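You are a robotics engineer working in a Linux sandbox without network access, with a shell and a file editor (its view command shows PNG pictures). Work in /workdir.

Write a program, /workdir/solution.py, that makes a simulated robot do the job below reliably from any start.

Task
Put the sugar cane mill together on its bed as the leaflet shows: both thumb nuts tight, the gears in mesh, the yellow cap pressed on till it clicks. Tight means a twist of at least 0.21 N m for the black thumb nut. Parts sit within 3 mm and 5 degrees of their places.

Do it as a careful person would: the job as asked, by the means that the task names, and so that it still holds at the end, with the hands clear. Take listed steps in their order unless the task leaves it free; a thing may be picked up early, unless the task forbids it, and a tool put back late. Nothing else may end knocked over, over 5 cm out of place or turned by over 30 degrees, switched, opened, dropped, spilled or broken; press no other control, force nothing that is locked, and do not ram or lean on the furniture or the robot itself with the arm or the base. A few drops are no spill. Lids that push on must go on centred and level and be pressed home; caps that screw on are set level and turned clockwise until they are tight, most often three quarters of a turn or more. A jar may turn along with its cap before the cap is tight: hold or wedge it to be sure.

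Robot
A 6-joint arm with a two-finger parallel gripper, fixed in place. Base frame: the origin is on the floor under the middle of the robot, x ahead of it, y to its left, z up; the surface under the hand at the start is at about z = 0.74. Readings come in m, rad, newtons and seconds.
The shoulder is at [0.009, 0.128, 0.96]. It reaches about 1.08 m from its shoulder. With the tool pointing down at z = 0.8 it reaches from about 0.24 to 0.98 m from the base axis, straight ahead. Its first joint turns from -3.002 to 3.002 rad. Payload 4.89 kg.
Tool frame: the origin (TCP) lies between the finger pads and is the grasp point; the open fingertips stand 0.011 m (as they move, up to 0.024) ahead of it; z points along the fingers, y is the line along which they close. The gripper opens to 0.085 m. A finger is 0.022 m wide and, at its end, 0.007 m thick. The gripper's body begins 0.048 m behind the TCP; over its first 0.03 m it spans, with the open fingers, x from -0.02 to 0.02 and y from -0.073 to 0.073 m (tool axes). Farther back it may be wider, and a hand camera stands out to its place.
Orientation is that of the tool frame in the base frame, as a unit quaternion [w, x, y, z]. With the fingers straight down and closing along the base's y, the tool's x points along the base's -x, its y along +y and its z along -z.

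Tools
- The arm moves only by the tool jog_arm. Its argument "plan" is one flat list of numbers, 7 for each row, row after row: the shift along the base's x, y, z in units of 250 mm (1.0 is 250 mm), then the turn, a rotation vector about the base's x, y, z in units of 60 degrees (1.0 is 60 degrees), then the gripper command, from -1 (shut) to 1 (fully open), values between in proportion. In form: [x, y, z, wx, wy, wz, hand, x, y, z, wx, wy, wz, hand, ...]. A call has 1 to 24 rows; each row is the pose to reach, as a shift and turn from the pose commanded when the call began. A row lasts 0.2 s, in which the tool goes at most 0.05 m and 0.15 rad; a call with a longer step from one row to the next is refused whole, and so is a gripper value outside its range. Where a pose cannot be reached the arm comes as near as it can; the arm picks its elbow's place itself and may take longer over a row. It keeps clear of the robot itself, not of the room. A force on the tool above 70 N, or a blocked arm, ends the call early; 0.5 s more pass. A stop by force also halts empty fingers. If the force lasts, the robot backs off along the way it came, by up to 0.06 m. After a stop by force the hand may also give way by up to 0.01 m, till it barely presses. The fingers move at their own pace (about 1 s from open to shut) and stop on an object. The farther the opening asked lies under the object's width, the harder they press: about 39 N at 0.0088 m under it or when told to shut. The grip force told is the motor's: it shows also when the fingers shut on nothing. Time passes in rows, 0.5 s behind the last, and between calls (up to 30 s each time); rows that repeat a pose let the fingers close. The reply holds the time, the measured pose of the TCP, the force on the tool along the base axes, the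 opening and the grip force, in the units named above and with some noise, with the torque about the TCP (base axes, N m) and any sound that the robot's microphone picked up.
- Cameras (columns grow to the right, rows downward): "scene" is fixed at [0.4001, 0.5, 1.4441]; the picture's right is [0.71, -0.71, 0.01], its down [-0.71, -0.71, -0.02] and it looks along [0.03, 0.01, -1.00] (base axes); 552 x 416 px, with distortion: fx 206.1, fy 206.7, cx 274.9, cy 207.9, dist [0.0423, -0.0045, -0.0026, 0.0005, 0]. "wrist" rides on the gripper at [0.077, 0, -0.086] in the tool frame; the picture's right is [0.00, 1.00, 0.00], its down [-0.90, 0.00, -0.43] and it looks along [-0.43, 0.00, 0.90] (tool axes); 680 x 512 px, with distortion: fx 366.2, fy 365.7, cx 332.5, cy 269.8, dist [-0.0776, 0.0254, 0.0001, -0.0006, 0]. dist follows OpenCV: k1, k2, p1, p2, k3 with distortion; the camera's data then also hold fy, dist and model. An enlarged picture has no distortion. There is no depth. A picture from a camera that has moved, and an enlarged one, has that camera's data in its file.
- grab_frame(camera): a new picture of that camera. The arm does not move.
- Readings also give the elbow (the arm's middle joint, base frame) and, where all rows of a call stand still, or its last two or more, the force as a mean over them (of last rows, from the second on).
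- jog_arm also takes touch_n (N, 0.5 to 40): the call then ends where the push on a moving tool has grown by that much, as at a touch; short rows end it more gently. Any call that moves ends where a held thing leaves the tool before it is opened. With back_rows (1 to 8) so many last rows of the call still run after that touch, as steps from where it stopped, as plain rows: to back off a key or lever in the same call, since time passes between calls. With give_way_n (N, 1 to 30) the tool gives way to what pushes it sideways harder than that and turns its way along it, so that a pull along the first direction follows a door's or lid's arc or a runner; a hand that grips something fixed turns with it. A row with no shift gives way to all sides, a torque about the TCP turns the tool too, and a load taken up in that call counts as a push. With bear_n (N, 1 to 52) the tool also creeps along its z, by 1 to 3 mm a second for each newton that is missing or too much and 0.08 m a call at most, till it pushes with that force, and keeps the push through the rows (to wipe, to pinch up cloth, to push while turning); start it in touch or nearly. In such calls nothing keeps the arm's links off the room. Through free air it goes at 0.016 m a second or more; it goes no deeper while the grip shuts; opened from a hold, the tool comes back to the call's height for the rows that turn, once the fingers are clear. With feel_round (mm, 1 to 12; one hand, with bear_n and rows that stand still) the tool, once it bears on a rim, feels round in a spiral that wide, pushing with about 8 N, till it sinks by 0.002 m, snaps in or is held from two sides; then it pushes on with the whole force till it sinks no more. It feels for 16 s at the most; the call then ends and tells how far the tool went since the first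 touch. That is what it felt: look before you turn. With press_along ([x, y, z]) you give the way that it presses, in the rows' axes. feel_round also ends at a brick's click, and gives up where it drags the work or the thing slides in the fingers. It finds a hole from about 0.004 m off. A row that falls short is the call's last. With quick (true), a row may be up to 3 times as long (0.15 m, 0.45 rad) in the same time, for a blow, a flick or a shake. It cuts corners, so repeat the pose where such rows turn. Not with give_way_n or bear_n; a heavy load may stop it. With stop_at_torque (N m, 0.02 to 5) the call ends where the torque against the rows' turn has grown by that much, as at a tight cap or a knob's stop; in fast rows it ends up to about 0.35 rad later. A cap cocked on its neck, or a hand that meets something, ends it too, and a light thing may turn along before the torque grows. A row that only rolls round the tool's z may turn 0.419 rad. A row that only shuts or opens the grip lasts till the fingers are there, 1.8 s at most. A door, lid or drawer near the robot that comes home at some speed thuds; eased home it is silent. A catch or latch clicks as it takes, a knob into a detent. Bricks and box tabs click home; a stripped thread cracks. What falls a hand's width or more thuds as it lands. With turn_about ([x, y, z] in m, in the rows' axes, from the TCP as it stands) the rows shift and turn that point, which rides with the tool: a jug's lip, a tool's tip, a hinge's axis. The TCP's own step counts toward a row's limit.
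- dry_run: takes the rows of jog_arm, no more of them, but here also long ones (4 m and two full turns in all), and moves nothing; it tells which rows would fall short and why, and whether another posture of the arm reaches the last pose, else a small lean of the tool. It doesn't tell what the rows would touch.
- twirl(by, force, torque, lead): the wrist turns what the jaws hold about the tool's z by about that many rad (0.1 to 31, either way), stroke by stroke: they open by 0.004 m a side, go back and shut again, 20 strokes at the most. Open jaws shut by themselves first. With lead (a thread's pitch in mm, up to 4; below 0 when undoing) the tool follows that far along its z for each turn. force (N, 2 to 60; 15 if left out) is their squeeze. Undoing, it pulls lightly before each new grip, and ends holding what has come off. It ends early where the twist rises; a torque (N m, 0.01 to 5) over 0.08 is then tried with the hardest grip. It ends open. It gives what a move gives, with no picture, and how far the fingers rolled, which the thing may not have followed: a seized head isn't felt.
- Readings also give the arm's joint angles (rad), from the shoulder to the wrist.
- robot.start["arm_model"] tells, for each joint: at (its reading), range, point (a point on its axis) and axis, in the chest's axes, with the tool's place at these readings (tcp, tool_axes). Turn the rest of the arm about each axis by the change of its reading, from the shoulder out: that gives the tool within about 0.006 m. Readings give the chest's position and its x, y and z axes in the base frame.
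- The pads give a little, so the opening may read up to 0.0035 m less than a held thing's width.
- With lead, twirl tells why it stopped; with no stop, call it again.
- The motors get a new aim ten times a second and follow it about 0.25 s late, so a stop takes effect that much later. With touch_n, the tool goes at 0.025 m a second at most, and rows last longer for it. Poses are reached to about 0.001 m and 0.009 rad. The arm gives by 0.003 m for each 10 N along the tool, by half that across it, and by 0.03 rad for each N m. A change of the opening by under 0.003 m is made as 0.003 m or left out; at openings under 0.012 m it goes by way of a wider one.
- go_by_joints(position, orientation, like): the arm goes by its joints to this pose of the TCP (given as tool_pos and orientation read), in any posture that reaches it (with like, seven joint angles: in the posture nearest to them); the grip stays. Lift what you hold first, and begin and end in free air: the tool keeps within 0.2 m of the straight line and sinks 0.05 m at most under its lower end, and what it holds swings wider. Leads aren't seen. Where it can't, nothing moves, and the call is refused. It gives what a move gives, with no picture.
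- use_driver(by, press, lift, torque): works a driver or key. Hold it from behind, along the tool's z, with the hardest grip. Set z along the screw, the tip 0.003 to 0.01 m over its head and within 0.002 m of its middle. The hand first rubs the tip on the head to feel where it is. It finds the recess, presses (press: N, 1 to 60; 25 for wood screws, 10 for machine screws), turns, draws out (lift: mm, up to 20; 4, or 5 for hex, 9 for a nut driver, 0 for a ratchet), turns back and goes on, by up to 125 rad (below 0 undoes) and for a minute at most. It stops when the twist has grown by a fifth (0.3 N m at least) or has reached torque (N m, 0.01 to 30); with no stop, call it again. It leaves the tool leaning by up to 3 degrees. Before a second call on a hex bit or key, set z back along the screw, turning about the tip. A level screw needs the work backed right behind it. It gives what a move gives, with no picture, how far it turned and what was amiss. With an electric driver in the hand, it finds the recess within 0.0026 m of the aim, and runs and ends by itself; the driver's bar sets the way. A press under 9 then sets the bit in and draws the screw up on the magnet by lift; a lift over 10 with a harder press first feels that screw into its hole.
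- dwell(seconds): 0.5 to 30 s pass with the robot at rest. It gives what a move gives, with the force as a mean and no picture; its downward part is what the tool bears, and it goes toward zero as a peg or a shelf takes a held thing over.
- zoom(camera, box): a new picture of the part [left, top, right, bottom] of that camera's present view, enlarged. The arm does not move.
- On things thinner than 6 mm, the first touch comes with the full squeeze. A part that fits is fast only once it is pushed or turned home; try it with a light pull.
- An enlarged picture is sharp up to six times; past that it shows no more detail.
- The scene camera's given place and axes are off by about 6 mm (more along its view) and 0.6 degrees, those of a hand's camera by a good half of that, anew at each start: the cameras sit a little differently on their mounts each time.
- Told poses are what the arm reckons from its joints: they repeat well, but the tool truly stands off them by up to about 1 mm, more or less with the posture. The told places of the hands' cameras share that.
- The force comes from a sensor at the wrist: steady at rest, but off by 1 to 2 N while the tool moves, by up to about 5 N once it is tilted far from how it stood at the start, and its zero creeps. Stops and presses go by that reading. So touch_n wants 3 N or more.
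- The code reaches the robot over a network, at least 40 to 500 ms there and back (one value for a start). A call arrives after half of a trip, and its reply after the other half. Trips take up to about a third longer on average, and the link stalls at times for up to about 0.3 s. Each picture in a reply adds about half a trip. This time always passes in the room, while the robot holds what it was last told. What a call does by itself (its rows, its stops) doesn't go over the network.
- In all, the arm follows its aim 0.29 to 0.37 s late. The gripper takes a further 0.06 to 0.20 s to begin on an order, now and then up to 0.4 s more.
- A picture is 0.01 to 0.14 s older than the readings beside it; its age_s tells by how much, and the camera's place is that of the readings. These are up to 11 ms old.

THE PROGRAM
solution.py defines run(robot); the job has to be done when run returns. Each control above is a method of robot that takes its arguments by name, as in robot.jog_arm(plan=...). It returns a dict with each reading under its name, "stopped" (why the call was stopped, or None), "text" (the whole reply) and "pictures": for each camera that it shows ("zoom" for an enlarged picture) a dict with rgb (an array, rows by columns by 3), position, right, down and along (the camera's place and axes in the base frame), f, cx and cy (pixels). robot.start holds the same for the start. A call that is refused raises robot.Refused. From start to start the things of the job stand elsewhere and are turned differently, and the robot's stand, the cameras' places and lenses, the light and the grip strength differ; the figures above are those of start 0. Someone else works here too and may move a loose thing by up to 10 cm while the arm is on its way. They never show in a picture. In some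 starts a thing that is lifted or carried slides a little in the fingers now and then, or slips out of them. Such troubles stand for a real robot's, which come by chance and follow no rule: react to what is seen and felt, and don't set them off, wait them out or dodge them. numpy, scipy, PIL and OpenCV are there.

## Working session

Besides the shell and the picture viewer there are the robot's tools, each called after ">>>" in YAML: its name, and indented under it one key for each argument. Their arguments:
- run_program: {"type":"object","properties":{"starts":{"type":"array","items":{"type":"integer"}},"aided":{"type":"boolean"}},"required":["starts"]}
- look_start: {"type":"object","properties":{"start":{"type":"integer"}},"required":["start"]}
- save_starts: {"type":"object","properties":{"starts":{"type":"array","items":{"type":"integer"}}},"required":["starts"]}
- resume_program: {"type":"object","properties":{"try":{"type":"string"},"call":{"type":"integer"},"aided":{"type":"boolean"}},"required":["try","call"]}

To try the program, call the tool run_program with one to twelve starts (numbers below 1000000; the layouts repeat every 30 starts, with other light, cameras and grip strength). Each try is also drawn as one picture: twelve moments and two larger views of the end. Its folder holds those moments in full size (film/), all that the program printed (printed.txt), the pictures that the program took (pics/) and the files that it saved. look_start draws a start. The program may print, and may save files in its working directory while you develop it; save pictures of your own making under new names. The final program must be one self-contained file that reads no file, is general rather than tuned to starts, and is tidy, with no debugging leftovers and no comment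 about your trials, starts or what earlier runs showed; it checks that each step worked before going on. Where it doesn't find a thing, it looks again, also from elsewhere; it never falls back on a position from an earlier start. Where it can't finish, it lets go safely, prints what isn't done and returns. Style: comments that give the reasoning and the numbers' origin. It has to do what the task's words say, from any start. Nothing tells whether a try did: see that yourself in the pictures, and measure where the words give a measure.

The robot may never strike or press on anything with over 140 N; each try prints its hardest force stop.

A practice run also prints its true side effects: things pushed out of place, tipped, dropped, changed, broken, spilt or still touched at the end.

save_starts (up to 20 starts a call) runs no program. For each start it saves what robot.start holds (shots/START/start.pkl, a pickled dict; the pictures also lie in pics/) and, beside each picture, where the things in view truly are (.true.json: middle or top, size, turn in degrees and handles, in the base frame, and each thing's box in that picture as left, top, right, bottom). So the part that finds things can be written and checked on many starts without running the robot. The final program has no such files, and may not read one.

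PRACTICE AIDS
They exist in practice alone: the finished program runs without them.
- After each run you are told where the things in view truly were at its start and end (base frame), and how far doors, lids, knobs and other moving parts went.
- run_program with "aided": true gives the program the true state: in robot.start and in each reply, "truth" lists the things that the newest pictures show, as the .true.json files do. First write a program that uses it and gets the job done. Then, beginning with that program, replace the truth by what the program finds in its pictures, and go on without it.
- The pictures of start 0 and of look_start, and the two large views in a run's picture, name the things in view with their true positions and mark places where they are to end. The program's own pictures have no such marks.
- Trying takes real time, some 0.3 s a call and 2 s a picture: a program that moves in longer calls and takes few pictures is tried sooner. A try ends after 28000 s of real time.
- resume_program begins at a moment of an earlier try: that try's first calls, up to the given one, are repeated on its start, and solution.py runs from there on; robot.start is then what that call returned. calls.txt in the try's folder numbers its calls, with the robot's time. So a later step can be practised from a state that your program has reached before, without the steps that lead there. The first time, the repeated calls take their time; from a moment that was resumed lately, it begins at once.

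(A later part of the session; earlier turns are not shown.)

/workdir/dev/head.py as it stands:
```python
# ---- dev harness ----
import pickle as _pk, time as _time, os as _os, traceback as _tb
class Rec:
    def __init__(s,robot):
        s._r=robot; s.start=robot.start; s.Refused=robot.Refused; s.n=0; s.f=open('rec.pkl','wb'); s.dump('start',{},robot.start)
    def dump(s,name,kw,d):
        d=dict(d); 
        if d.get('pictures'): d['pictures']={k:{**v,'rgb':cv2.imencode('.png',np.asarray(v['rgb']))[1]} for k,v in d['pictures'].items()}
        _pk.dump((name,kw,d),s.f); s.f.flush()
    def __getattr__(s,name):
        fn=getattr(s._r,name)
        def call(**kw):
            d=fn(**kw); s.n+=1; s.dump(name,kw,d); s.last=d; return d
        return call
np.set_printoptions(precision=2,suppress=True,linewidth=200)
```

View /tmp/m.png

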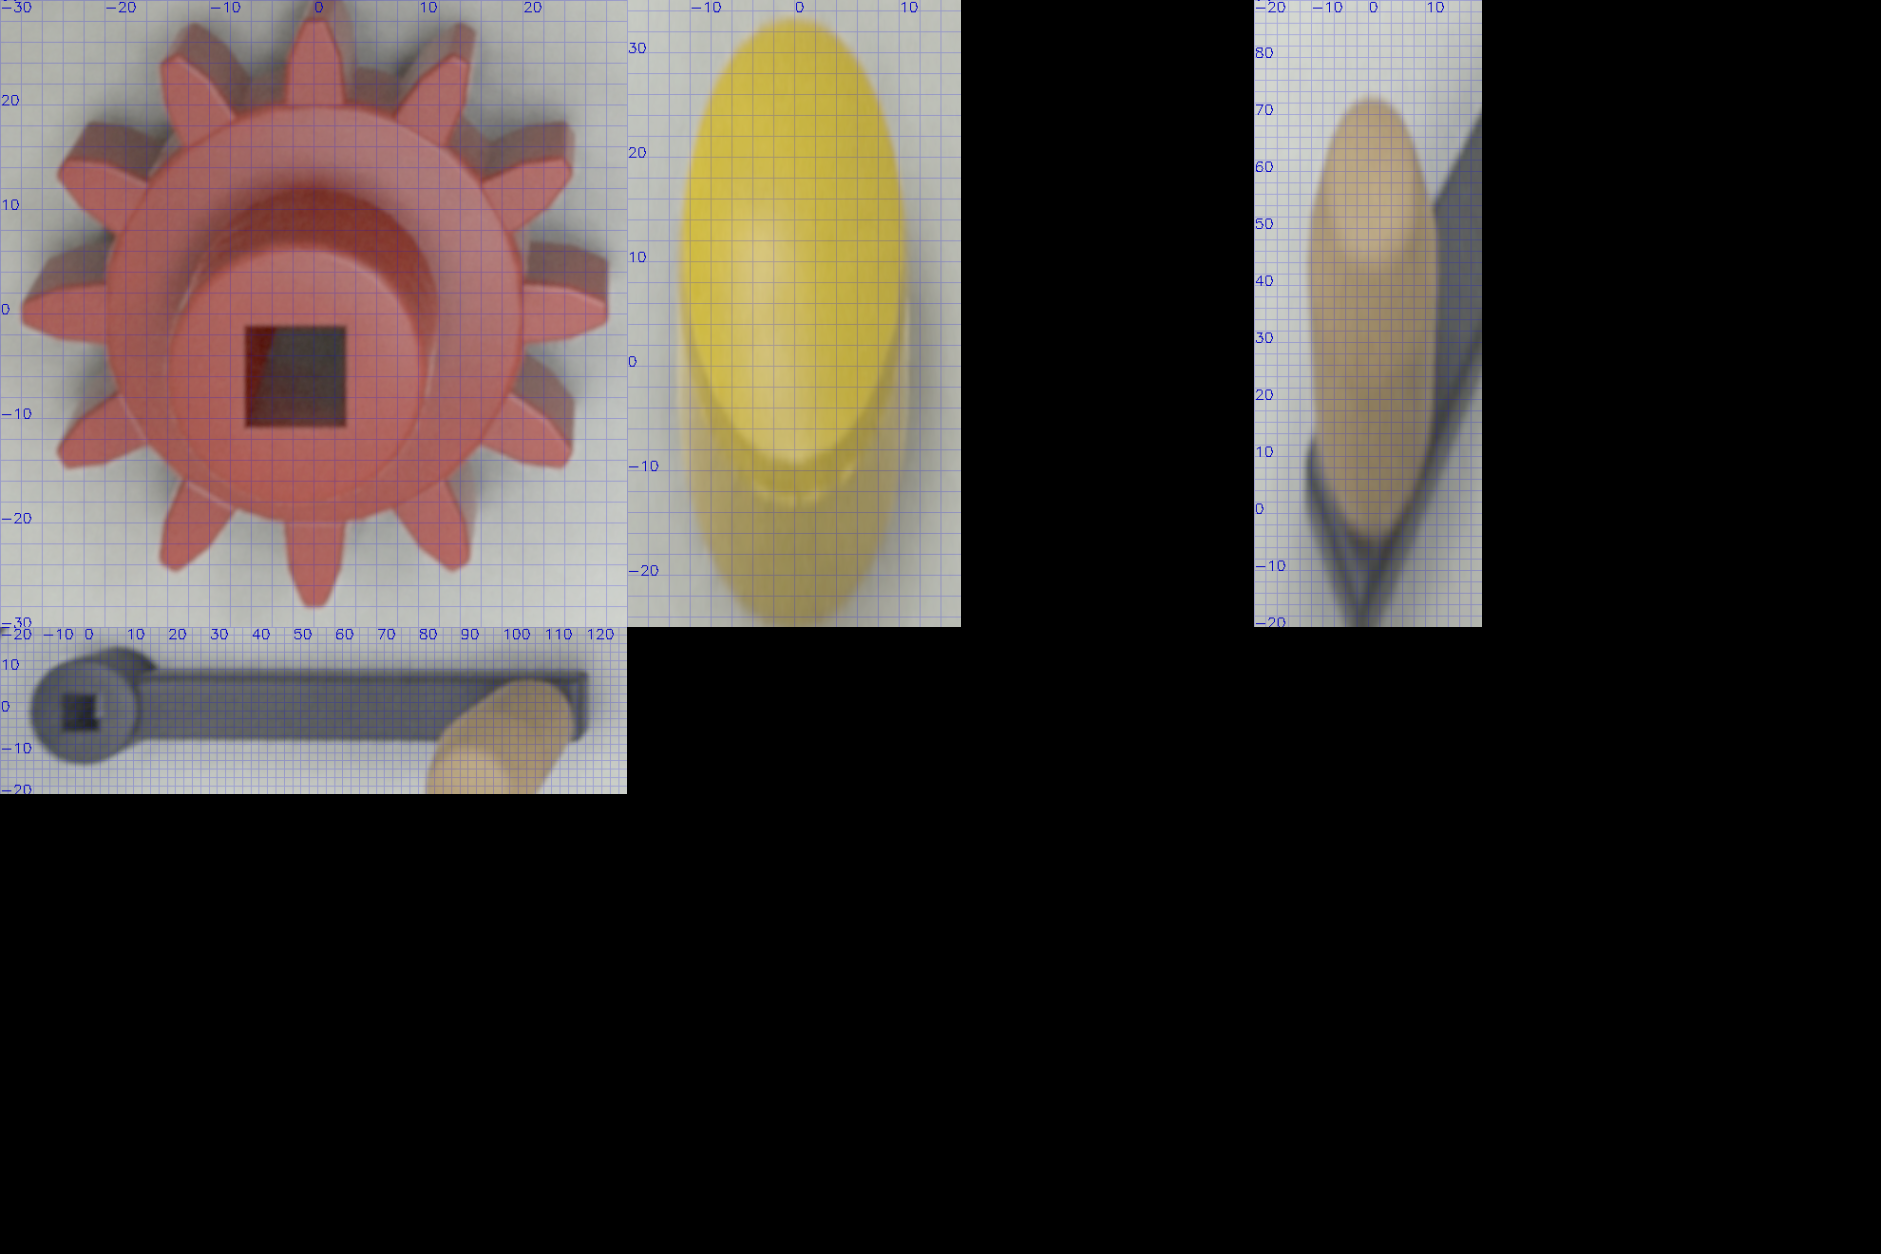

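```bash
cd /workdir; wc -l src/* dev/*.py; cat dev/build.sh; cat src/10_geometry.py
```

```text
   261 src/10_geometry.py
   145 src/20_models.py
   169 src/30_vision.py
   132 src/40_arm.py
   172 src/50_find.py
    80 src/60_scene.py
    95 src/70_plan.py
    40 dev/base0.py
    23 dev/bed0.py
    15 dev/head.py
    43 dev/layout.py
  1054 dev/lib.py
    38 dev/meas.py
    25 dev/meas2.py
    10 dev/meas3.py
    13 dev/mont.py
     7 dev/showlog.py
     9 dev/t_bed.py
    34 dev/t_cal.py
    24 dev/t_cal2.py
    36 dev/t_cal3.py
    24 dev/t_col.py
    18 dev/t_find.py
   117 dev/tail_exp.py
    42 dev/tail_survey.py
     7 dev/truth.py
    30 dev/util.py
    62 dev/vis0.py
  2725 total
#!/bin/bash
# build.sh TAIL : dev build; build.sh final : the real program
cd /workdir
cat src/*.py > dev/lib.py
if [ "$1" = final ]; then cp dev/lib.py solution.py; else cat dev/lib.py dev/head.py "$@" > solution.py; fi
python3 -m py_compile solution.py
"""Put the sugar cane mill together as its leaflet shows.

The hand camera is calibrated on the bed and the fingers, and the table is surveyed. Then
each part in turn is looked at, taken with a grasp that clears its neighbours, measured in
the fingers, lowered onto its place by feel, let go and looked at again.

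Lengths are in metres and angles in radians, except in the tables of shapes (millimetres).
A pose is a 4 x 4 matrix. The parts' sizes were measured in close-up pictures.
"""
import itertools
from functools import cached_property, lru_cache

import cv2
import numpy as np
from scipy.optimize import least_squares
from scipy.spatial.transform import Rotation

MM = 0.001
DEG = np.pi / 180
UP = np.array([0.0, 0.0, 1.0])


class Setback(Exception):
    """A step did not work; looking again and repeating it may."""


class GiveUp(Exception):
    """The job cannot be finished."""


# ---------------------------------------------------------------------------- poses

def frame(axes=np.eye(3), origin=(0, 0, 0)):
    pose = np.eye(4)
    pose[:3, :3], pose[:3, 3] = axes, origin
    return pose


def shift(x=0.0, y=0.0, z=0.0):
    return frame(origin=(x, y, z))


def turn(x=0.0, y=0.0, z=0.0):
    """The pose that is turned by this rotation vector."""
    return frame(Rotation.from_rotvec([x, y, z]).as_matrix())


def twist(six):
    return shift(*six[:3]) @ turn(*six[3:6])


def inverse(pose):
    return frame(pose[:3, :3].T, -pose[:3, :3].T @ pose[:3, 3])


def carry(pose, points):
    """Points given in a pose's own axes, in the axes that the pose is given in."""
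    return np.asarray(points, float) @ pose[:3, :3].T + pose[:3, 3]


def turn_between(start, end):
    return Rotation.from_matrix(end[:3, :3] @ start[:3, :3].T).as_rotvec()


def swing(source, target):
    """The shortest rotation vector that turns one unit vector into another."""
    axis = np.cross(source, target)
    size = np.linalg.norm(axis)
    return axis / max(size, 1e-12) * np.arctan2(size, np.dot(source, target))


def turned(pose, rotation):
    """A pose turned about its own origin by a rotation vector in the outer axes."""
    return frame(turn(*rotation)[:3, :3] @ pose[:3, :3], pose[:3, 3])


def raised(pose, height):
    return shift(z=height) @ pose


def heading(vector):
    return np.arctan2(vector[1], vector[0])


def wrap(angle, period=2 * np.pi):
    return (angle + period / 2) % period - period / 2


def lean(axis):
    """The angle between an axis and the vertical, up or down."""
    return np.arccos(min(1.0, abs(axis[2])))


def apart(first, second):
    return np.linalg.norm(first[:3, 3] - second[:3, 3])


def between(start, end, share, roll=None):
    """A pose on the straight way between two: it tips the shortest way and rolls about its z."""
    tip = swing(start[:3, 2], end[:3, 2])
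    shortest = turn_between(turned(start, tip), end) @ end[:3, 2]
    roll = shortest if roll is None else roll + wrap(shortest - roll)
    return shift(*(end[:3, 3] - start[:3, 3]) * share) @ turned(start, tip * share) @ turn(z=roll * share)


def hand_down(yaw, pitch=0.0):
    """Fingers down, the camera looking towards `yaw`; a positive pitch makes it look steeper."""
    return turn(z=yaw) @ turn(y=np.pi + pitch)


# ---------------------------------------------------------------------------- shapes

def spaced(low, high, step):
    return np.linspace(low, high, int(np.ceil(abs(high - low) / step)) + 1)


def ring_edge(radius, z, x, y, step):
    """Edge samples, each a point and the edge's direction there."""
    count = int(np.clip(2 * np.pi * radius / step, 12, 72))
    angle = (np.arange(count) + 0.5) * 2 * np.pi / count
    cos, sin = np.cos(angle), np.sin(angle)
    return np.c_[x + radius * cos, y + radius * sin, z + 0 * cos, -sin, cos, 0 * cos]


def line_edge(start, end, step):
    along = np.subtract(end, start)
    length = np.linalg.norm(along)
    count = int(np.clip(length / step, 1, 30))
    share = (np.arange(count)[:, None] + 0.5) / count
    return np.c_[start + share * along, np.tile(along / length, (count, 1))]


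def outline(corners):
    return list(zip(corners, corners[1:] + corners[:1]))


def box_lines(x0, x1, y0, y1, z0, z1):
    low, high = ([(x0, y0, z), (x1, y0, z), (x1, y1, z), (x0, y1, z)] for z in (z0, z1))
    return outline(low) + outline(high) + list(zip(low, high))


def drum_table(drums):
    return np.array([(*drum, 0, 0)[:5] for drum in drums], float).reshape(-1, 5) * MM


class Shape:
    """A rigid thing made of upright drums and boxes, with the edges that a camera sees of it.

    drums: (radius, low, high, x, y); boxes: (x0, x1, y0, y1, z0, z1); rims: (radius, z, x, y)
    of holes; lines: pairs of points. Plain drums and boxes hide things but show no edges.
    `hull` stands in for the shape where room is reckoned.
    """

    def __init__(self, drums=(), boxes=(), rims=(), lines=(), plain_drums=(), plain_boxes=(), hull=None):
        self.walls = drum_table(drums)
        self.drums = drum_table([*drums, *plain_drums])
        self.boxes = np.array([*boxes, *plain_boxes], float).reshape(-1, 6) * MM
        self.rings = [np.array((*rim, 0, 0)[:4]) * MM for rim in rims]
        self.rings += [(r, z, x, y) for r, low, high, x, y in self.walls for z in (low, high)]
        self.lines = np.array([*lines, *(line for box in boxes for line in box_lines(*box))], float) * MM
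        self.hull = hull or self
        self._fixed_edges = {}

    def edges(self, eye, step):
        """Samples of the edges and drum outlines that can be seen from `eye`."""
        grade = round(np.log(step) * 3)
        if grade not in self._fixed_edges:
            self._fixed_edges[grade] = np.vstack([ring_edge(*ring, step) for ring in self.rings]
                                                 + [line_edge(*line, step) for line in self.lines])
        found = [self._fixed_edges[grade]]
        for radius, low, high, x, y in self.walls:
            away = eye[:2] - (x, y)
            if np.linalg.norm(away) > radius:
                half = np.arccos(radius / np.linalg.norm(away))
                for angle in (heading(away) - half, heading(away) + half):
                    foot = np.array([x + radius * np.cos(angle), y + radius * np.sin(angle), 0])
                    found.append(line_edge(foot + low * UP, foot + high * UP, step))
        found = np.vstack(found)
        return found[~self.hides(found[:, :3], eye)]

    def hides(self, points, eye, grown=-0.15 * MM):
        """Which points lie behind the thing; it is shrunk a little so as not to hide its own skin."""
        ray = eye - points
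        ray = np.where(np.abs(ray) < 1e-9, 1e-9, ray)
        cuts = [(self.boxes[:, None, k::2] + side * grown - points) / ray for k, side in ((0, -1), (1, 1))]
        enter, leave = np.minimum(*cuts).max(2), np.maximum(*cuts).min(2)
        hidden = (np.maximum(enter, 0) < np.minimum(leave, 1)).any(0)
        flat = (ray[:, :2] ** 2).sum(1)
        for radius, low, high, x, y in self.drums:
            off = points[:, :2] - (x, y)
            middle = -(off * ray[:, :2]).sum(1) / flat
            half = middle ** 2 - ((off ** 2).sum(1) - (radius + grown) ** 2) / flat
            half = np.sqrt(np.maximum(half, 0))
            cuts = (low - grown - points[:, 2]) / ray[:, 2], (high + grown - points[:, 2]) / ray[:, 2]
            enter = np.maximum(middle - half, np.minimum(*cuts))
            leave = np.minimum(middle + half, np.maximum(*cuts))
            hidden |= np.maximum(enter, 0) < np.minimum(leave, 1)
        return hidden

    def distance(self, points):
        """Signed distances from points to the hull."""
        outs = [np.maximum(box[0::2] - points, points - box[1::2]).T for box in self.hull.boxes]
        outs += [(np.hypot(points[:, 0] - x, points[:, 1] - y) - radius,
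                  np.maximum(low - points[:, 2], points[:, 2] - high), np.full(len(points), -1.0))
                 for radius, low, high, x, y in self.hull.drums]
        outs = np.array(outs)
        return (np.sqrt((np.maximum(outs, 0) ** 2).sum(1)) + np.minimum(outs.max(1), 0)).min(0)

    @cached_property
    def corners(self):
        """The extreme points of the hull's solids."""
        boxes = [list(itertools.product(*box.reshape(3, 2))) for box in self.hull.boxes]
        drums = [ring_edge(r, z, x, y, r / 4)[:, :3] for r, *ends, x, y in self.hull.drums for z in ends]
        return np.vstack(boxes + drums)

    @cached_property
    def clouds(self):
        """Points on each solid of the hull, closer together than a finger is thick unless it is large."""
        clouds = []
        for box in self.hull.boxes:
            sides = [spaced(a, b, max(3.5 * MM, (b - a) / 50)) for a, b in box.reshape(3, 2)]
            grid = np.stack(np.meshgrid(*sides), -1).reshape(-1, 3)
            clouds.append(grid[(np.isclose(grid, box[0::2]) | np.isclose(grid, box[1::2])).any(1)])
        for radius, low, high, x, y in self.hull.drums:
            rings = [(radius, z) for z in spaced(low, high, 3.5 * MM)]
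            rings += [(r, z) for r in spaced(0, radius, 5 * MM)[:-1] for z in (low, high)]
            clouds.append(np.vstack([ring_edge(r, z, x, y, 3.5 * MM)[:, :3] for r, z in rings]))
        return clouds

    @cached_property
    def skin(self):
        return np.vstack(self.clouds)

    @cached_property
    def size(self):
        """The radius of a ball round the origin that holds it."""
        return np.linalg.norm(self.corners, axis=1).max()


class Thing:
    """A shape at a fixed pose; `kind` is set for the parts of the mill."""

    def __init__(self, shape, pose, kind=None):
        self.shape, self.pose, self.kind = shape, pose, kind

    @cached_property
    def skin(self):
        return carry(self.pose, self.shape.skin)

    @property
    def core(self):
        return carry(self.pose, self.kind.core)

    def distance(self, points):
        return self.shape.distance(carry(inverse(self.pose), points))

    def hides(self, points, eye, grown):
        back = inverse(self.pose)
        return self.shape.hides(carry(back, points), carry(back, eye), grown)
```

```bash
cd /workdir; cat src/20_models.py src/30_vision.py
```

```text
# ---------------------------------------------------------------------------- the mill

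# The bed's axes: the origin is the middle bush hole in the bed's floor, x runs along the row
# of holes (to the right as the leaflet draws it) and y points away from the spout.
TABLE_NOMINAL = 0.74
FLOOR_HEIGHT = 34 * MM
TABLE_XS, TABLE_YS = (-0.65, 0.65), (-0.27, 0.43)      # the table that the bed is bolted to
ROLLER_XS = (0, -50, 50)
STUD_XS = (-105, 105)
DRAIN_Y = -52
BED_RIMS = [(9.55, 0, x, 0) for x in ROLLER_XS] + [(15.6, 0, 0, DRAIN_Y)]
BED_WALLS = [(-130, 130, -80, -76, 0, 5), (-130, 130, 41, 45, 0, 5),
             (-130, -126, -80, 45, 0, 5), (126, 130, -80, 45, 0, 5)]
BED_SOLIDS = BED_WALLS + [
    (-130, 130, -80, 45, -20, 0),
    (-128, -98, -70, 37, -34, -20), (98, 128, -70, 37, -34, -20),       # feet
    (-154, -128, -13, 13, -34, -26), (128, 154, -13, 13, -34, -26),     # bolted tabs
    (-5, 5, -101, -80, -20, -7)]                                        # spout
STUDS = [(3.9, 0, 100, x, 0) for x in STUD_XS]
BED_HOLES = Shape(rims=BED_RIMS, plain_drums=STUDS, plain_boxes=BED_WALLS)
BED = Shape(rims=BED_RIMS, plain_drums=STUDS, plain_boxes=BED_SOLIDS,
            lines=outline([(-130, -80, 5), (130, -80, 5), (130, 45, 5), (-130, 45, 5)]))

# The wooden rack has one wide hole and three that take a roller's journal.
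RACK_HOLES = (39, -35, -109)
RACK = Shape(boxes=[(-144, 144, -34, 34, 0, 20)], rims=[(15.6, 20, 109, 0)] + [(5.6, 20, x, 0) for x in RACK_HOLES])
# The leaflet's board: y runs up its face, which leans back from its foot on the table.
LEAFLET_SLOPE = 62 * DEG
LEAFLET = Shape(plain_boxes=[(-210, 210, 0, 330, -4, 0)],
                lines=outline([(-210, 0, 0), (210, 0, 0), (210, 330, 0), (-210, 330, 0)]))


def square(side, z):
    half = side / 2
    return outline([(half, half, z), (-half, half, z), (-half, -half, z), (half, -half, z)])


def teeth(z):
    """The flanks and tips of a gear's twelve teeth, four of which face the flats of its bore."""
    tooth = [(20, -2.7, z), (24.5, -2.5, z), (28, -1.1, z), (28, 1.1, z), (24.5, 2.5, z), (20, 2.7, z)]
    rows = [carry(turn(z=k * 30 * DEG), tooth) for k in range(12)]
    return [pair for row in rows for pair in zip(row, row[1:])]


def bevelled(radius, low, high, bevel=0.5):
    """A drum with both rims broken, as two drums."""
    return [(radius, low + bevel, high - bevel), (radius - bevel, low, high)]


def roller(square_top, pin=(), lines=()):
    """A roller from the tip of its journal: body, round neck, square shaft and the king's pin."""
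    return Shape(drums=[*bevelled(22.7, 16, 76, 0.8), (6, 76, 87), *pin], plain_drums=[(5, 0, 16)],
                 boxes=[(-4.2, 4.2, -4.2, 4.2, 87, square_top)], lines=lines)


def ring_marks(radius, *heights):
    return [(radius * np.cos(a), radius * np.sin(a), z) for z in heights for a in np.arange(8) * np.pi / 4]


class Kind:
    """A sort of part. Its own z is its axis as it is fitted, measured from its underside.

    marks: points within it that show its colour from any side; bare: points that do not, which
    tell it from a shadow. period: the turn about z that leaves it looking the same (0 if it is
    round). tilts: how far from upright it may come to rest.
    """

    def __init__(self, name, count, shape, colour, marks, period=0, tilts=(0, 90, 180), bare=()):
        self.name, self.count, self.shape, self.colour = name, count, shape, colour
        self.marks, self.period, self.tilts = np.array(marks, float) * MM, period * DEG, np.array(tilts) * DEG
        self.bare = np.reshape(bare, (-1, 3)) * MM
        self.core = self.marks.mean(0)
        self.radius = np.linalg.norm((shape.skin - self.core)[:, :2], axis=1).max()

    def resting(self, tilt, level):
        """Its pose at this tilt on a level surface, with its core above the origin."""
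        pose = turn(y=tilt) @ shift(*-self.core)
        return raised(pose, level - carry(pose, self.shape.skin)[:, 2].min())

    def at(self, pose):
        return Thing(self.shape, pose, self)


ROLLER_TILTS = (0, 90, 75, 60, 45, 30)
PLATE = Kind("top plate", 1, Shape(boxes=[(-122, 122, -22, 22, 0, 10)],
                                   rims=[(6.5, 10, x, 0) for x in ROLLER_XS] + [(4.7, 10, x, 0) for x in STUD_XS]),
             "green", [(x, y, 8) for x in (-118, -75, -25, 25, 75, 118) for y in (-17, 17)], 180, (0,))
GEAR = Kind("gear", 3, Shape(drums=[(12, 10, 22)], plain_drums=[(20, 0, 10)],
                             lines=teeth(10) + square(9.2, 22) + square(9.2, 0),
                             hull=Shape(drums=[(28, 0, 10), (12, 10, 22)])),
            "red", ring_marks(18, 8), 90, (0, 180, 90))
SIDE = Kind("side roller", 2, roller(104, lines=square(5.4, 108)), "wood", ring_marks(17, 20, 45, 70), 90, ROLLER_TILTS)
KING = Kind("king roller", 1, roller(121, [(3.7, 121, 132)]), "dark", ring_marks(17, 20, 45, 70), 90, ROLLER_TILTS)
CRANK = Kind("crank", 1, Shape(drums=[(12.5, 0, 12)], boxes=[(10, 119.5, -7.5, 7.5, 3, 11)], lines=square(9.2, 12),
                               plain_drums=[(10, 11, 58, 110, 0)], rims=[(9.5, 55, 110, 0)]),
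             "wood", np.add(ring_marks(6, 25, 45), (110, 0, 0)), 360, (0,))
BUSH = Kind("bush", 3, Shape(drums=[(9, 0, 12), *bevelled(14, 12, 20)], rims=[(5.4, 20), (5.4, 0)]),
            "yellow", ring_marks(11, 17))
CAP = Kind("cap", 1, Shape(drums=[(11, 0, 13)], plain_drums=[(7, 13, 15)]), "yellow", ring_marks(7, 9) + [(0, 0, 9)])
NUT = Kind("thumb nut", 2, Shape(drums=bevelled(14.8, 3, 15), plain_drums=[(11, 0, 3)], rims=[(4.2, 15), (4.2, 0)]),
           "dark", ring_marks(11, 11), bare=ring_marks(26, 8))
STRAINER = Kind("strainer", 1, Shape(drums=[(15, 0, 12), *bevelled(19, 12, 21)], rims=[(13, 21)]),
                "shade", ring_marks(8, 18), bare=ring_marks(16, 21))
PILLAR = Kind("pillar", 2, Shape(drums=bevelled(11, 0, 70), rims=[(4.4, 70), (4.4, 0)]),
              "shade", ring_marks(2, 70), tilts=(0, 90), bare=ring_marks(8, 70))
# Large and plainly coloured things first, so that their holes and shadows are accounted for.
KINDS = [PLATE, GEAR, SIDE, KING, CRANK, BUSH, CAP, NUT, STRAINER, PILLAR]


# ---------------------------------------------------------------------------- the hand

# Where the hand camera is meant to sit in the tool's axes: right, down, along and place.
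CAMERA_TILT = 25.5 * DEG
MOUNT = shift(0.077, 0, -0.086) @ turn(y=-CAMERA_TILT) @ turn(z=np.pi / 2)
FULL_OPENING = 0.085
# Crisp edges of the wide open fingers: their bevels, their pads and their ends.
FINGER_EDGES = np.vstack([line_edge(np.multiply(a, (1, side, 1)) * MM, np.multiply(b, (1, side, 1)) * MM, 0.7 * MM)
                          for side in (1, -1) for a, b in [
                              ((11, 44.37, 4), (11, 44.37, -21)), ((11, 49.54, 4), (11, 49.54, -21)),
                              ((11, 44.6, 7.45), (11, 48.6, 7.45)), ((-11, 42.93, 3), (-11, 42.93, -19)),
                              ((-5, 42.6, 10.15), (5, 42.6, 10.15))]])


def fingertip(opening):
    """How far the tips stand ahead of the TCP: 10.3 mm when open, then on the arc of a 57 mm link."""
    return (np.sqrt(57.2 ** 2 - (opening / MM / 2 - 5.3) ** 2) - 33.0) * MM


@lru_cache(64)
def hand_shape(opening, whole=True):
    """The gripper in the tool's axes; if `whole`, with its camera and the wrist."""
    pad, tip = opening / MM / 2, fingertip(opening) / MM
    finger = [(-11, 11, pad, pad + 7, tip - 38, tip),
              (-8, 8, pad + 7, pad + 13, tip - 38, tip - 6),
              (-19.5, 19.5, pad + 1, pad + 16, tip - 52, tip - 37),
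              (-14, 14, pad + 16, pad + 34, tip - 60, tip - 42),
              (-14, 14, pad + 20, max(50, pad + 34), tip - 72, tip - 55),
              (-19.5, 19.5, max(pad - 12, 3), pad + 12, tip - 68, tip - 50)]
    other = [(x0, x1, -y1, -y0, z0, z1) for x0, x1, y0, y1, z0, z1 in finger]
    body = [(-19.5, 19.5, -30, 30, -100, -48), (-19.5, 19.5, -72, 72, -98, tip - 68)]
    fittings = [(-56, -30, -14, 14, -123, -83), (30, 70, -8, 8, -128, -102), (62, 99, -15, 15, -117, -81)]
    wrist = [(39, -190, -99), (60, -300, -190)]
    return Shape(plain_boxes=finger + other + body + fittings * whole, plain_drums=wrist * whole)


# ---------------------------------------------------------------------------- pictures

class View:
    """One undistorted picture and the pose of the camera that took it."""

    def __init__(self, picture, mount_error=np.eye(4), opening=None):
        axes = np.array([picture["right"], picture["down"], picture["along"]]).T
        self.told = frame(Rotation.from_matrix(axes).as_matrix(), picture["position"])
        self.pose = self.told @ mount_error
        self.tool = self.told @ inverse(MOUNT)
        self.focal = picture["f"]
        self.centre = np.array([picture["cx"], picture["cy"]])
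        self.rgb = np.asarray(picture["rgb"])
        self.size = np.array(self.rgb.shape[1::-1])
        self.hand = [] if opening is None else [Thing(hand_shape(round(opening, 4), False), self.tool)]
        self._cache = {}

    def cached(self, key, make):
        if key not in self._cache:
            self._cache[key] = make()
        return self._cache[key]

    def project(self, seen):
        """Pixels of points given in the camera's axes."""
        return seen[..., :2] / np.maximum(seen[..., 2:], 1e-3) * self.focal + self.centre

    def pixels(self, points):
        return self.project(carry(inverse(self.pose), points))

    def inside(self, pixels):
        return ((pixels > 2) & (pixels < self.size - 3)).all(-1)

    def on_plane(self, pixels, height):
        """Where the rays through these pixels meet the level plane at this height."""
        flat = (np.asarray(pixels, float) - self.centre) / self.focal
        rays = np.concatenate([flat, np.ones_like(flat[..., :1])], -1) @ self.pose[:3, :3].T
        return self.pose[:3, 3] + rays * (height - self.pose[2, 3]) / np.minimum(rays[..., 2:], -1e-3)

    def pixel_size(self, point):
        return np.linalg.norm(point - self.pose[:3, 3]) / self.focal

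    def shows(self, point):
        """Whether a point is in the picture and not behind the fingers."""
        return bool(self.inside(self.pixels(point))) and not any(
            hand.hides(point[None], self.pose[:3, 3], 0)[0] for hand in self.hand)

    def silhouette(self, thing):
        """Which pixels a thing covers."""
        def make():
            mask = np.zeros(self.rgb.shape[:2], np.uint8)
            for cloud in thing.shape.clouds:
                seen = carry(inverse(self.pose) @ thing.pose, cloud)
                pixels = self.project(seen[seen[:, 2] > 0.02])
                if len(pixels) > 2:
                    cv2.fillConvexPoly(mask, cv2.convexHull(np.round(pixels).astype(np.int32)), 1)
            return mask > 0
        return self.cached((thing.shape, thing.pose.tobytes()), make)

    def paint(self, colour, white):
        """Where the picture shows one of the parts' colours; `white` is the table's colour.

        The limits lie between the parts' measured spreads of log colour ratio and of lightness.
        """
        def make():
            rgb = cv2.blur(self.rgb.astype(np.float32), (3, 3)) / white + 0.02
            red, blue = np.log(rgb[..., 0] / rgb[..., 1]), np.log(rgb[..., 2] / rgb[..., 1])
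            light = rgb.mean(2)
            plain = light[(np.abs(red) < 0.06) & (np.abs(blue) < 0.1) & (light > 0.6)]
            light = light / (np.median(plain) if plain.size > 0.1 * light.size else 1.0)
            grey = (np.abs(red) < 0.22) & (blue > -0.3)
            return {"green": red < -0.25, "red": red > 0.42,
                    "wood": (red > 0.08) & (red < 0.35) & (blue > -0.65) & (blue < -0.16) & (light > 0.38),
                    "yellow": (red > -0.15) & (red < 0.4) & (blue < np.where(light > 0.9, -0.22, -0.55)),
                    "dark": grey & (light < 0.56), "shade": grey & (light < 0.68)}
        return self.cached("paint", make)[colour]

    @cached_property
    def tones(self):
        """Logarithmic colour, so that an edge counts the same in shade as in light."""
        return cv2.GaussianBlur(np.log(self.rgb + np.float32(25)), (0, 0), 0.8)

    def edge_field(self, blur):
        """Twice the edge normal's angle as (cos, sin), shrunk where the edge is no more than grain."""
        def make():
            gx, gy = (cv2.Sobel(self.tones, -1, *order) / 8 for order in ((1, 0), (0, 1)))
            xx, yy, xy = (cv2.GaussianBlur(p.sum(2), (0, 0), blur) for p in (gx * gx, gy * gy, gx * gy))
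            return np.dstack([xx - yy, 2 * xy]) / (xx + yy + 3 * np.median(xx + yy))[..., None]
        return self.cached(blur, make)

    def edges(self, shape, pose, blockers=(), spacing=5):
        """A shape's edge samples that this picture can show, about `spacing` pixels apart."""
        eye = self.pose[:3, 3]
        edges = shape.edges(carry(inverse(pose), eye), spacing * self.pixel_size(pose[:3, 3]))
        points = carry(pose, edges[:, :3])
        free = self.inside(self.pixels(points))
        for other in [*self.hand, *blockers]:
            free &= ~other.hides(points, eye, 0.3 * MM)
        return edges[free]

    def trace(self, edges, pose, offsets=np.zeros(3)):
        """Pixels and picture normals of edge samples at a pose in the camera's axes."""
        points = carry(pose, edges[:, :3]) + offsets
        pixels = self.project(points)
        along = self.project(points + 1e-5 * edges[:, 3:] @ pose[:3, :3].T) - pixels
        return pixels, along[..., ::-1] * (1, -1) / (np.linalg.norm(along, axis=-1, keepdims=True) + 1e-12)

    def agreement(self, edges, pose, offsets=np.zeros((1, 3)), blur=1.0):
        """For each offset of a pose, how well the picture's edges follow a shape's: 0 is chance, 1 is all."""
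        if len(edges) == 0:
            return np.zeros(len(offsets))
        pixels, normals = self.trace(edges, inverse(self.pose) @ pose, (offsets @ self.pose[:3, :3])[:, None])
        field = sample(self.edge_field(blur), pixels)
        nx, ny = normals[..., 0], normals[..., 1]
        return (field[..., 0] * (nx * nx - ny * ny) + field[..., 1] * 2 * nx * ny).mean(1)

    def crossings(self, pixels, normals, reach):
        """Places (pixels along each normal) and strengths of the edges that the normals cross."""
        steps = np.arange(-reach - 1, reach + 1.1, 0.5)
        line = pixels[:, None] + steps[:, None] * normals[:, None]
        beside = (normals[:, ::-1] * (1, -1))[:, None]
        profile = sum(sample(self.tones, line + k * beside, cv2.BORDER_REPLICATE) for k in (-1.5, 0, 1.5)) / 3
        slope = np.linalg.norm(profile[:, 2:] - profile[:, :-2], axis=2)
        before, here, after = slope[:, :-2], slope[:, 1:-1], slope[:, 2:]
        peak = (here > before) & (here >= after)
        fine = 0.25 * (before - after) / np.where(peak, before - 2 * here + after, -1)
        return steps[2:-2] + fine * peak, here * peak


def sample(image, pixels, border=cv2.BORDER_CONSTANT):
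    """An image's values at rows of pixels, in batches that OpenCV can take."""
    return np.concatenate([cv2.remap(image, pixels[k:k + 30000].astype(np.float32), None, cv2.INTER_LINEAR,
                                     borderMode=border) for k in range(0, len(pixels), 30000)])


def fit_edges(sightings, spread, widths):
    """Fit unknowns, all zero at first, so that model edges fall on picture edges.

    sightings: (view, edge samples, function from the unknowns to the pose in the camera's axes).
    spread: how far each unknown is likely to be from zero. widths: how far, in pixels, an edge
    is looked for in each round. Every nearby picture edge pulls by its strength and nearness,
    so that a wrong neighbour loses out as the width shrinks.
    """
    sightings = [s for s in sightings if len(s[1])]
    unknowns, prior = np.zeros(len(spread)), np.diag(np.asarray(spread, float) ** -2)
    for width in widths if sightings else ():
        slopes, places, strengths = [], [], []
        for view, edges, pose_of in sightings:
            pixels, normals = view.trace(edges, pose_of(unknowns))
            moved = [view.project(carry(pose_of(unknowns + nudge), edges[:, :3]))
                     for nudge in 1e-5 * np.eye(len(spread))]
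            slopes.append(((np.array(moved) - pixels) * normals).sum(2).T / 1e-5)
            place, strength = view.crossings(pixels, normals, int(2.5 * width) + 2)
            places.append(place)
            strengths.append(strength * view.inside(pixels)[:, None])
        slopes, places, strengths = np.vstack(slopes), np.vstack(places), np.vstack(strengths)
        step = np.zeros(len(spread))
        for _ in range(8):
            miss = (places - (slopes @ step)[:, None]) / width
            pull = np.minimum(strengths, 0.3) ** 2 * np.exp(-0.5 * miss ** 2)
            # Steps in tone under 3 % a pixel are mostly grain or shading.
            pull /= pull.sum(1, keepdims=True) + 0.03 ** 2
            # Neighbouring samples err alike, so only about one in four is worth counting.
            scale = 0.25 / width ** 2
            step = np.linalg.solve(scale * (slopes.T * pull.sum(1)) @ slopes + prior,
                                   scale * slopes.T @ (pull * places).sum(1) - prior @ unknowns)
        unknowns = unknowns + step
    return unknowns
```

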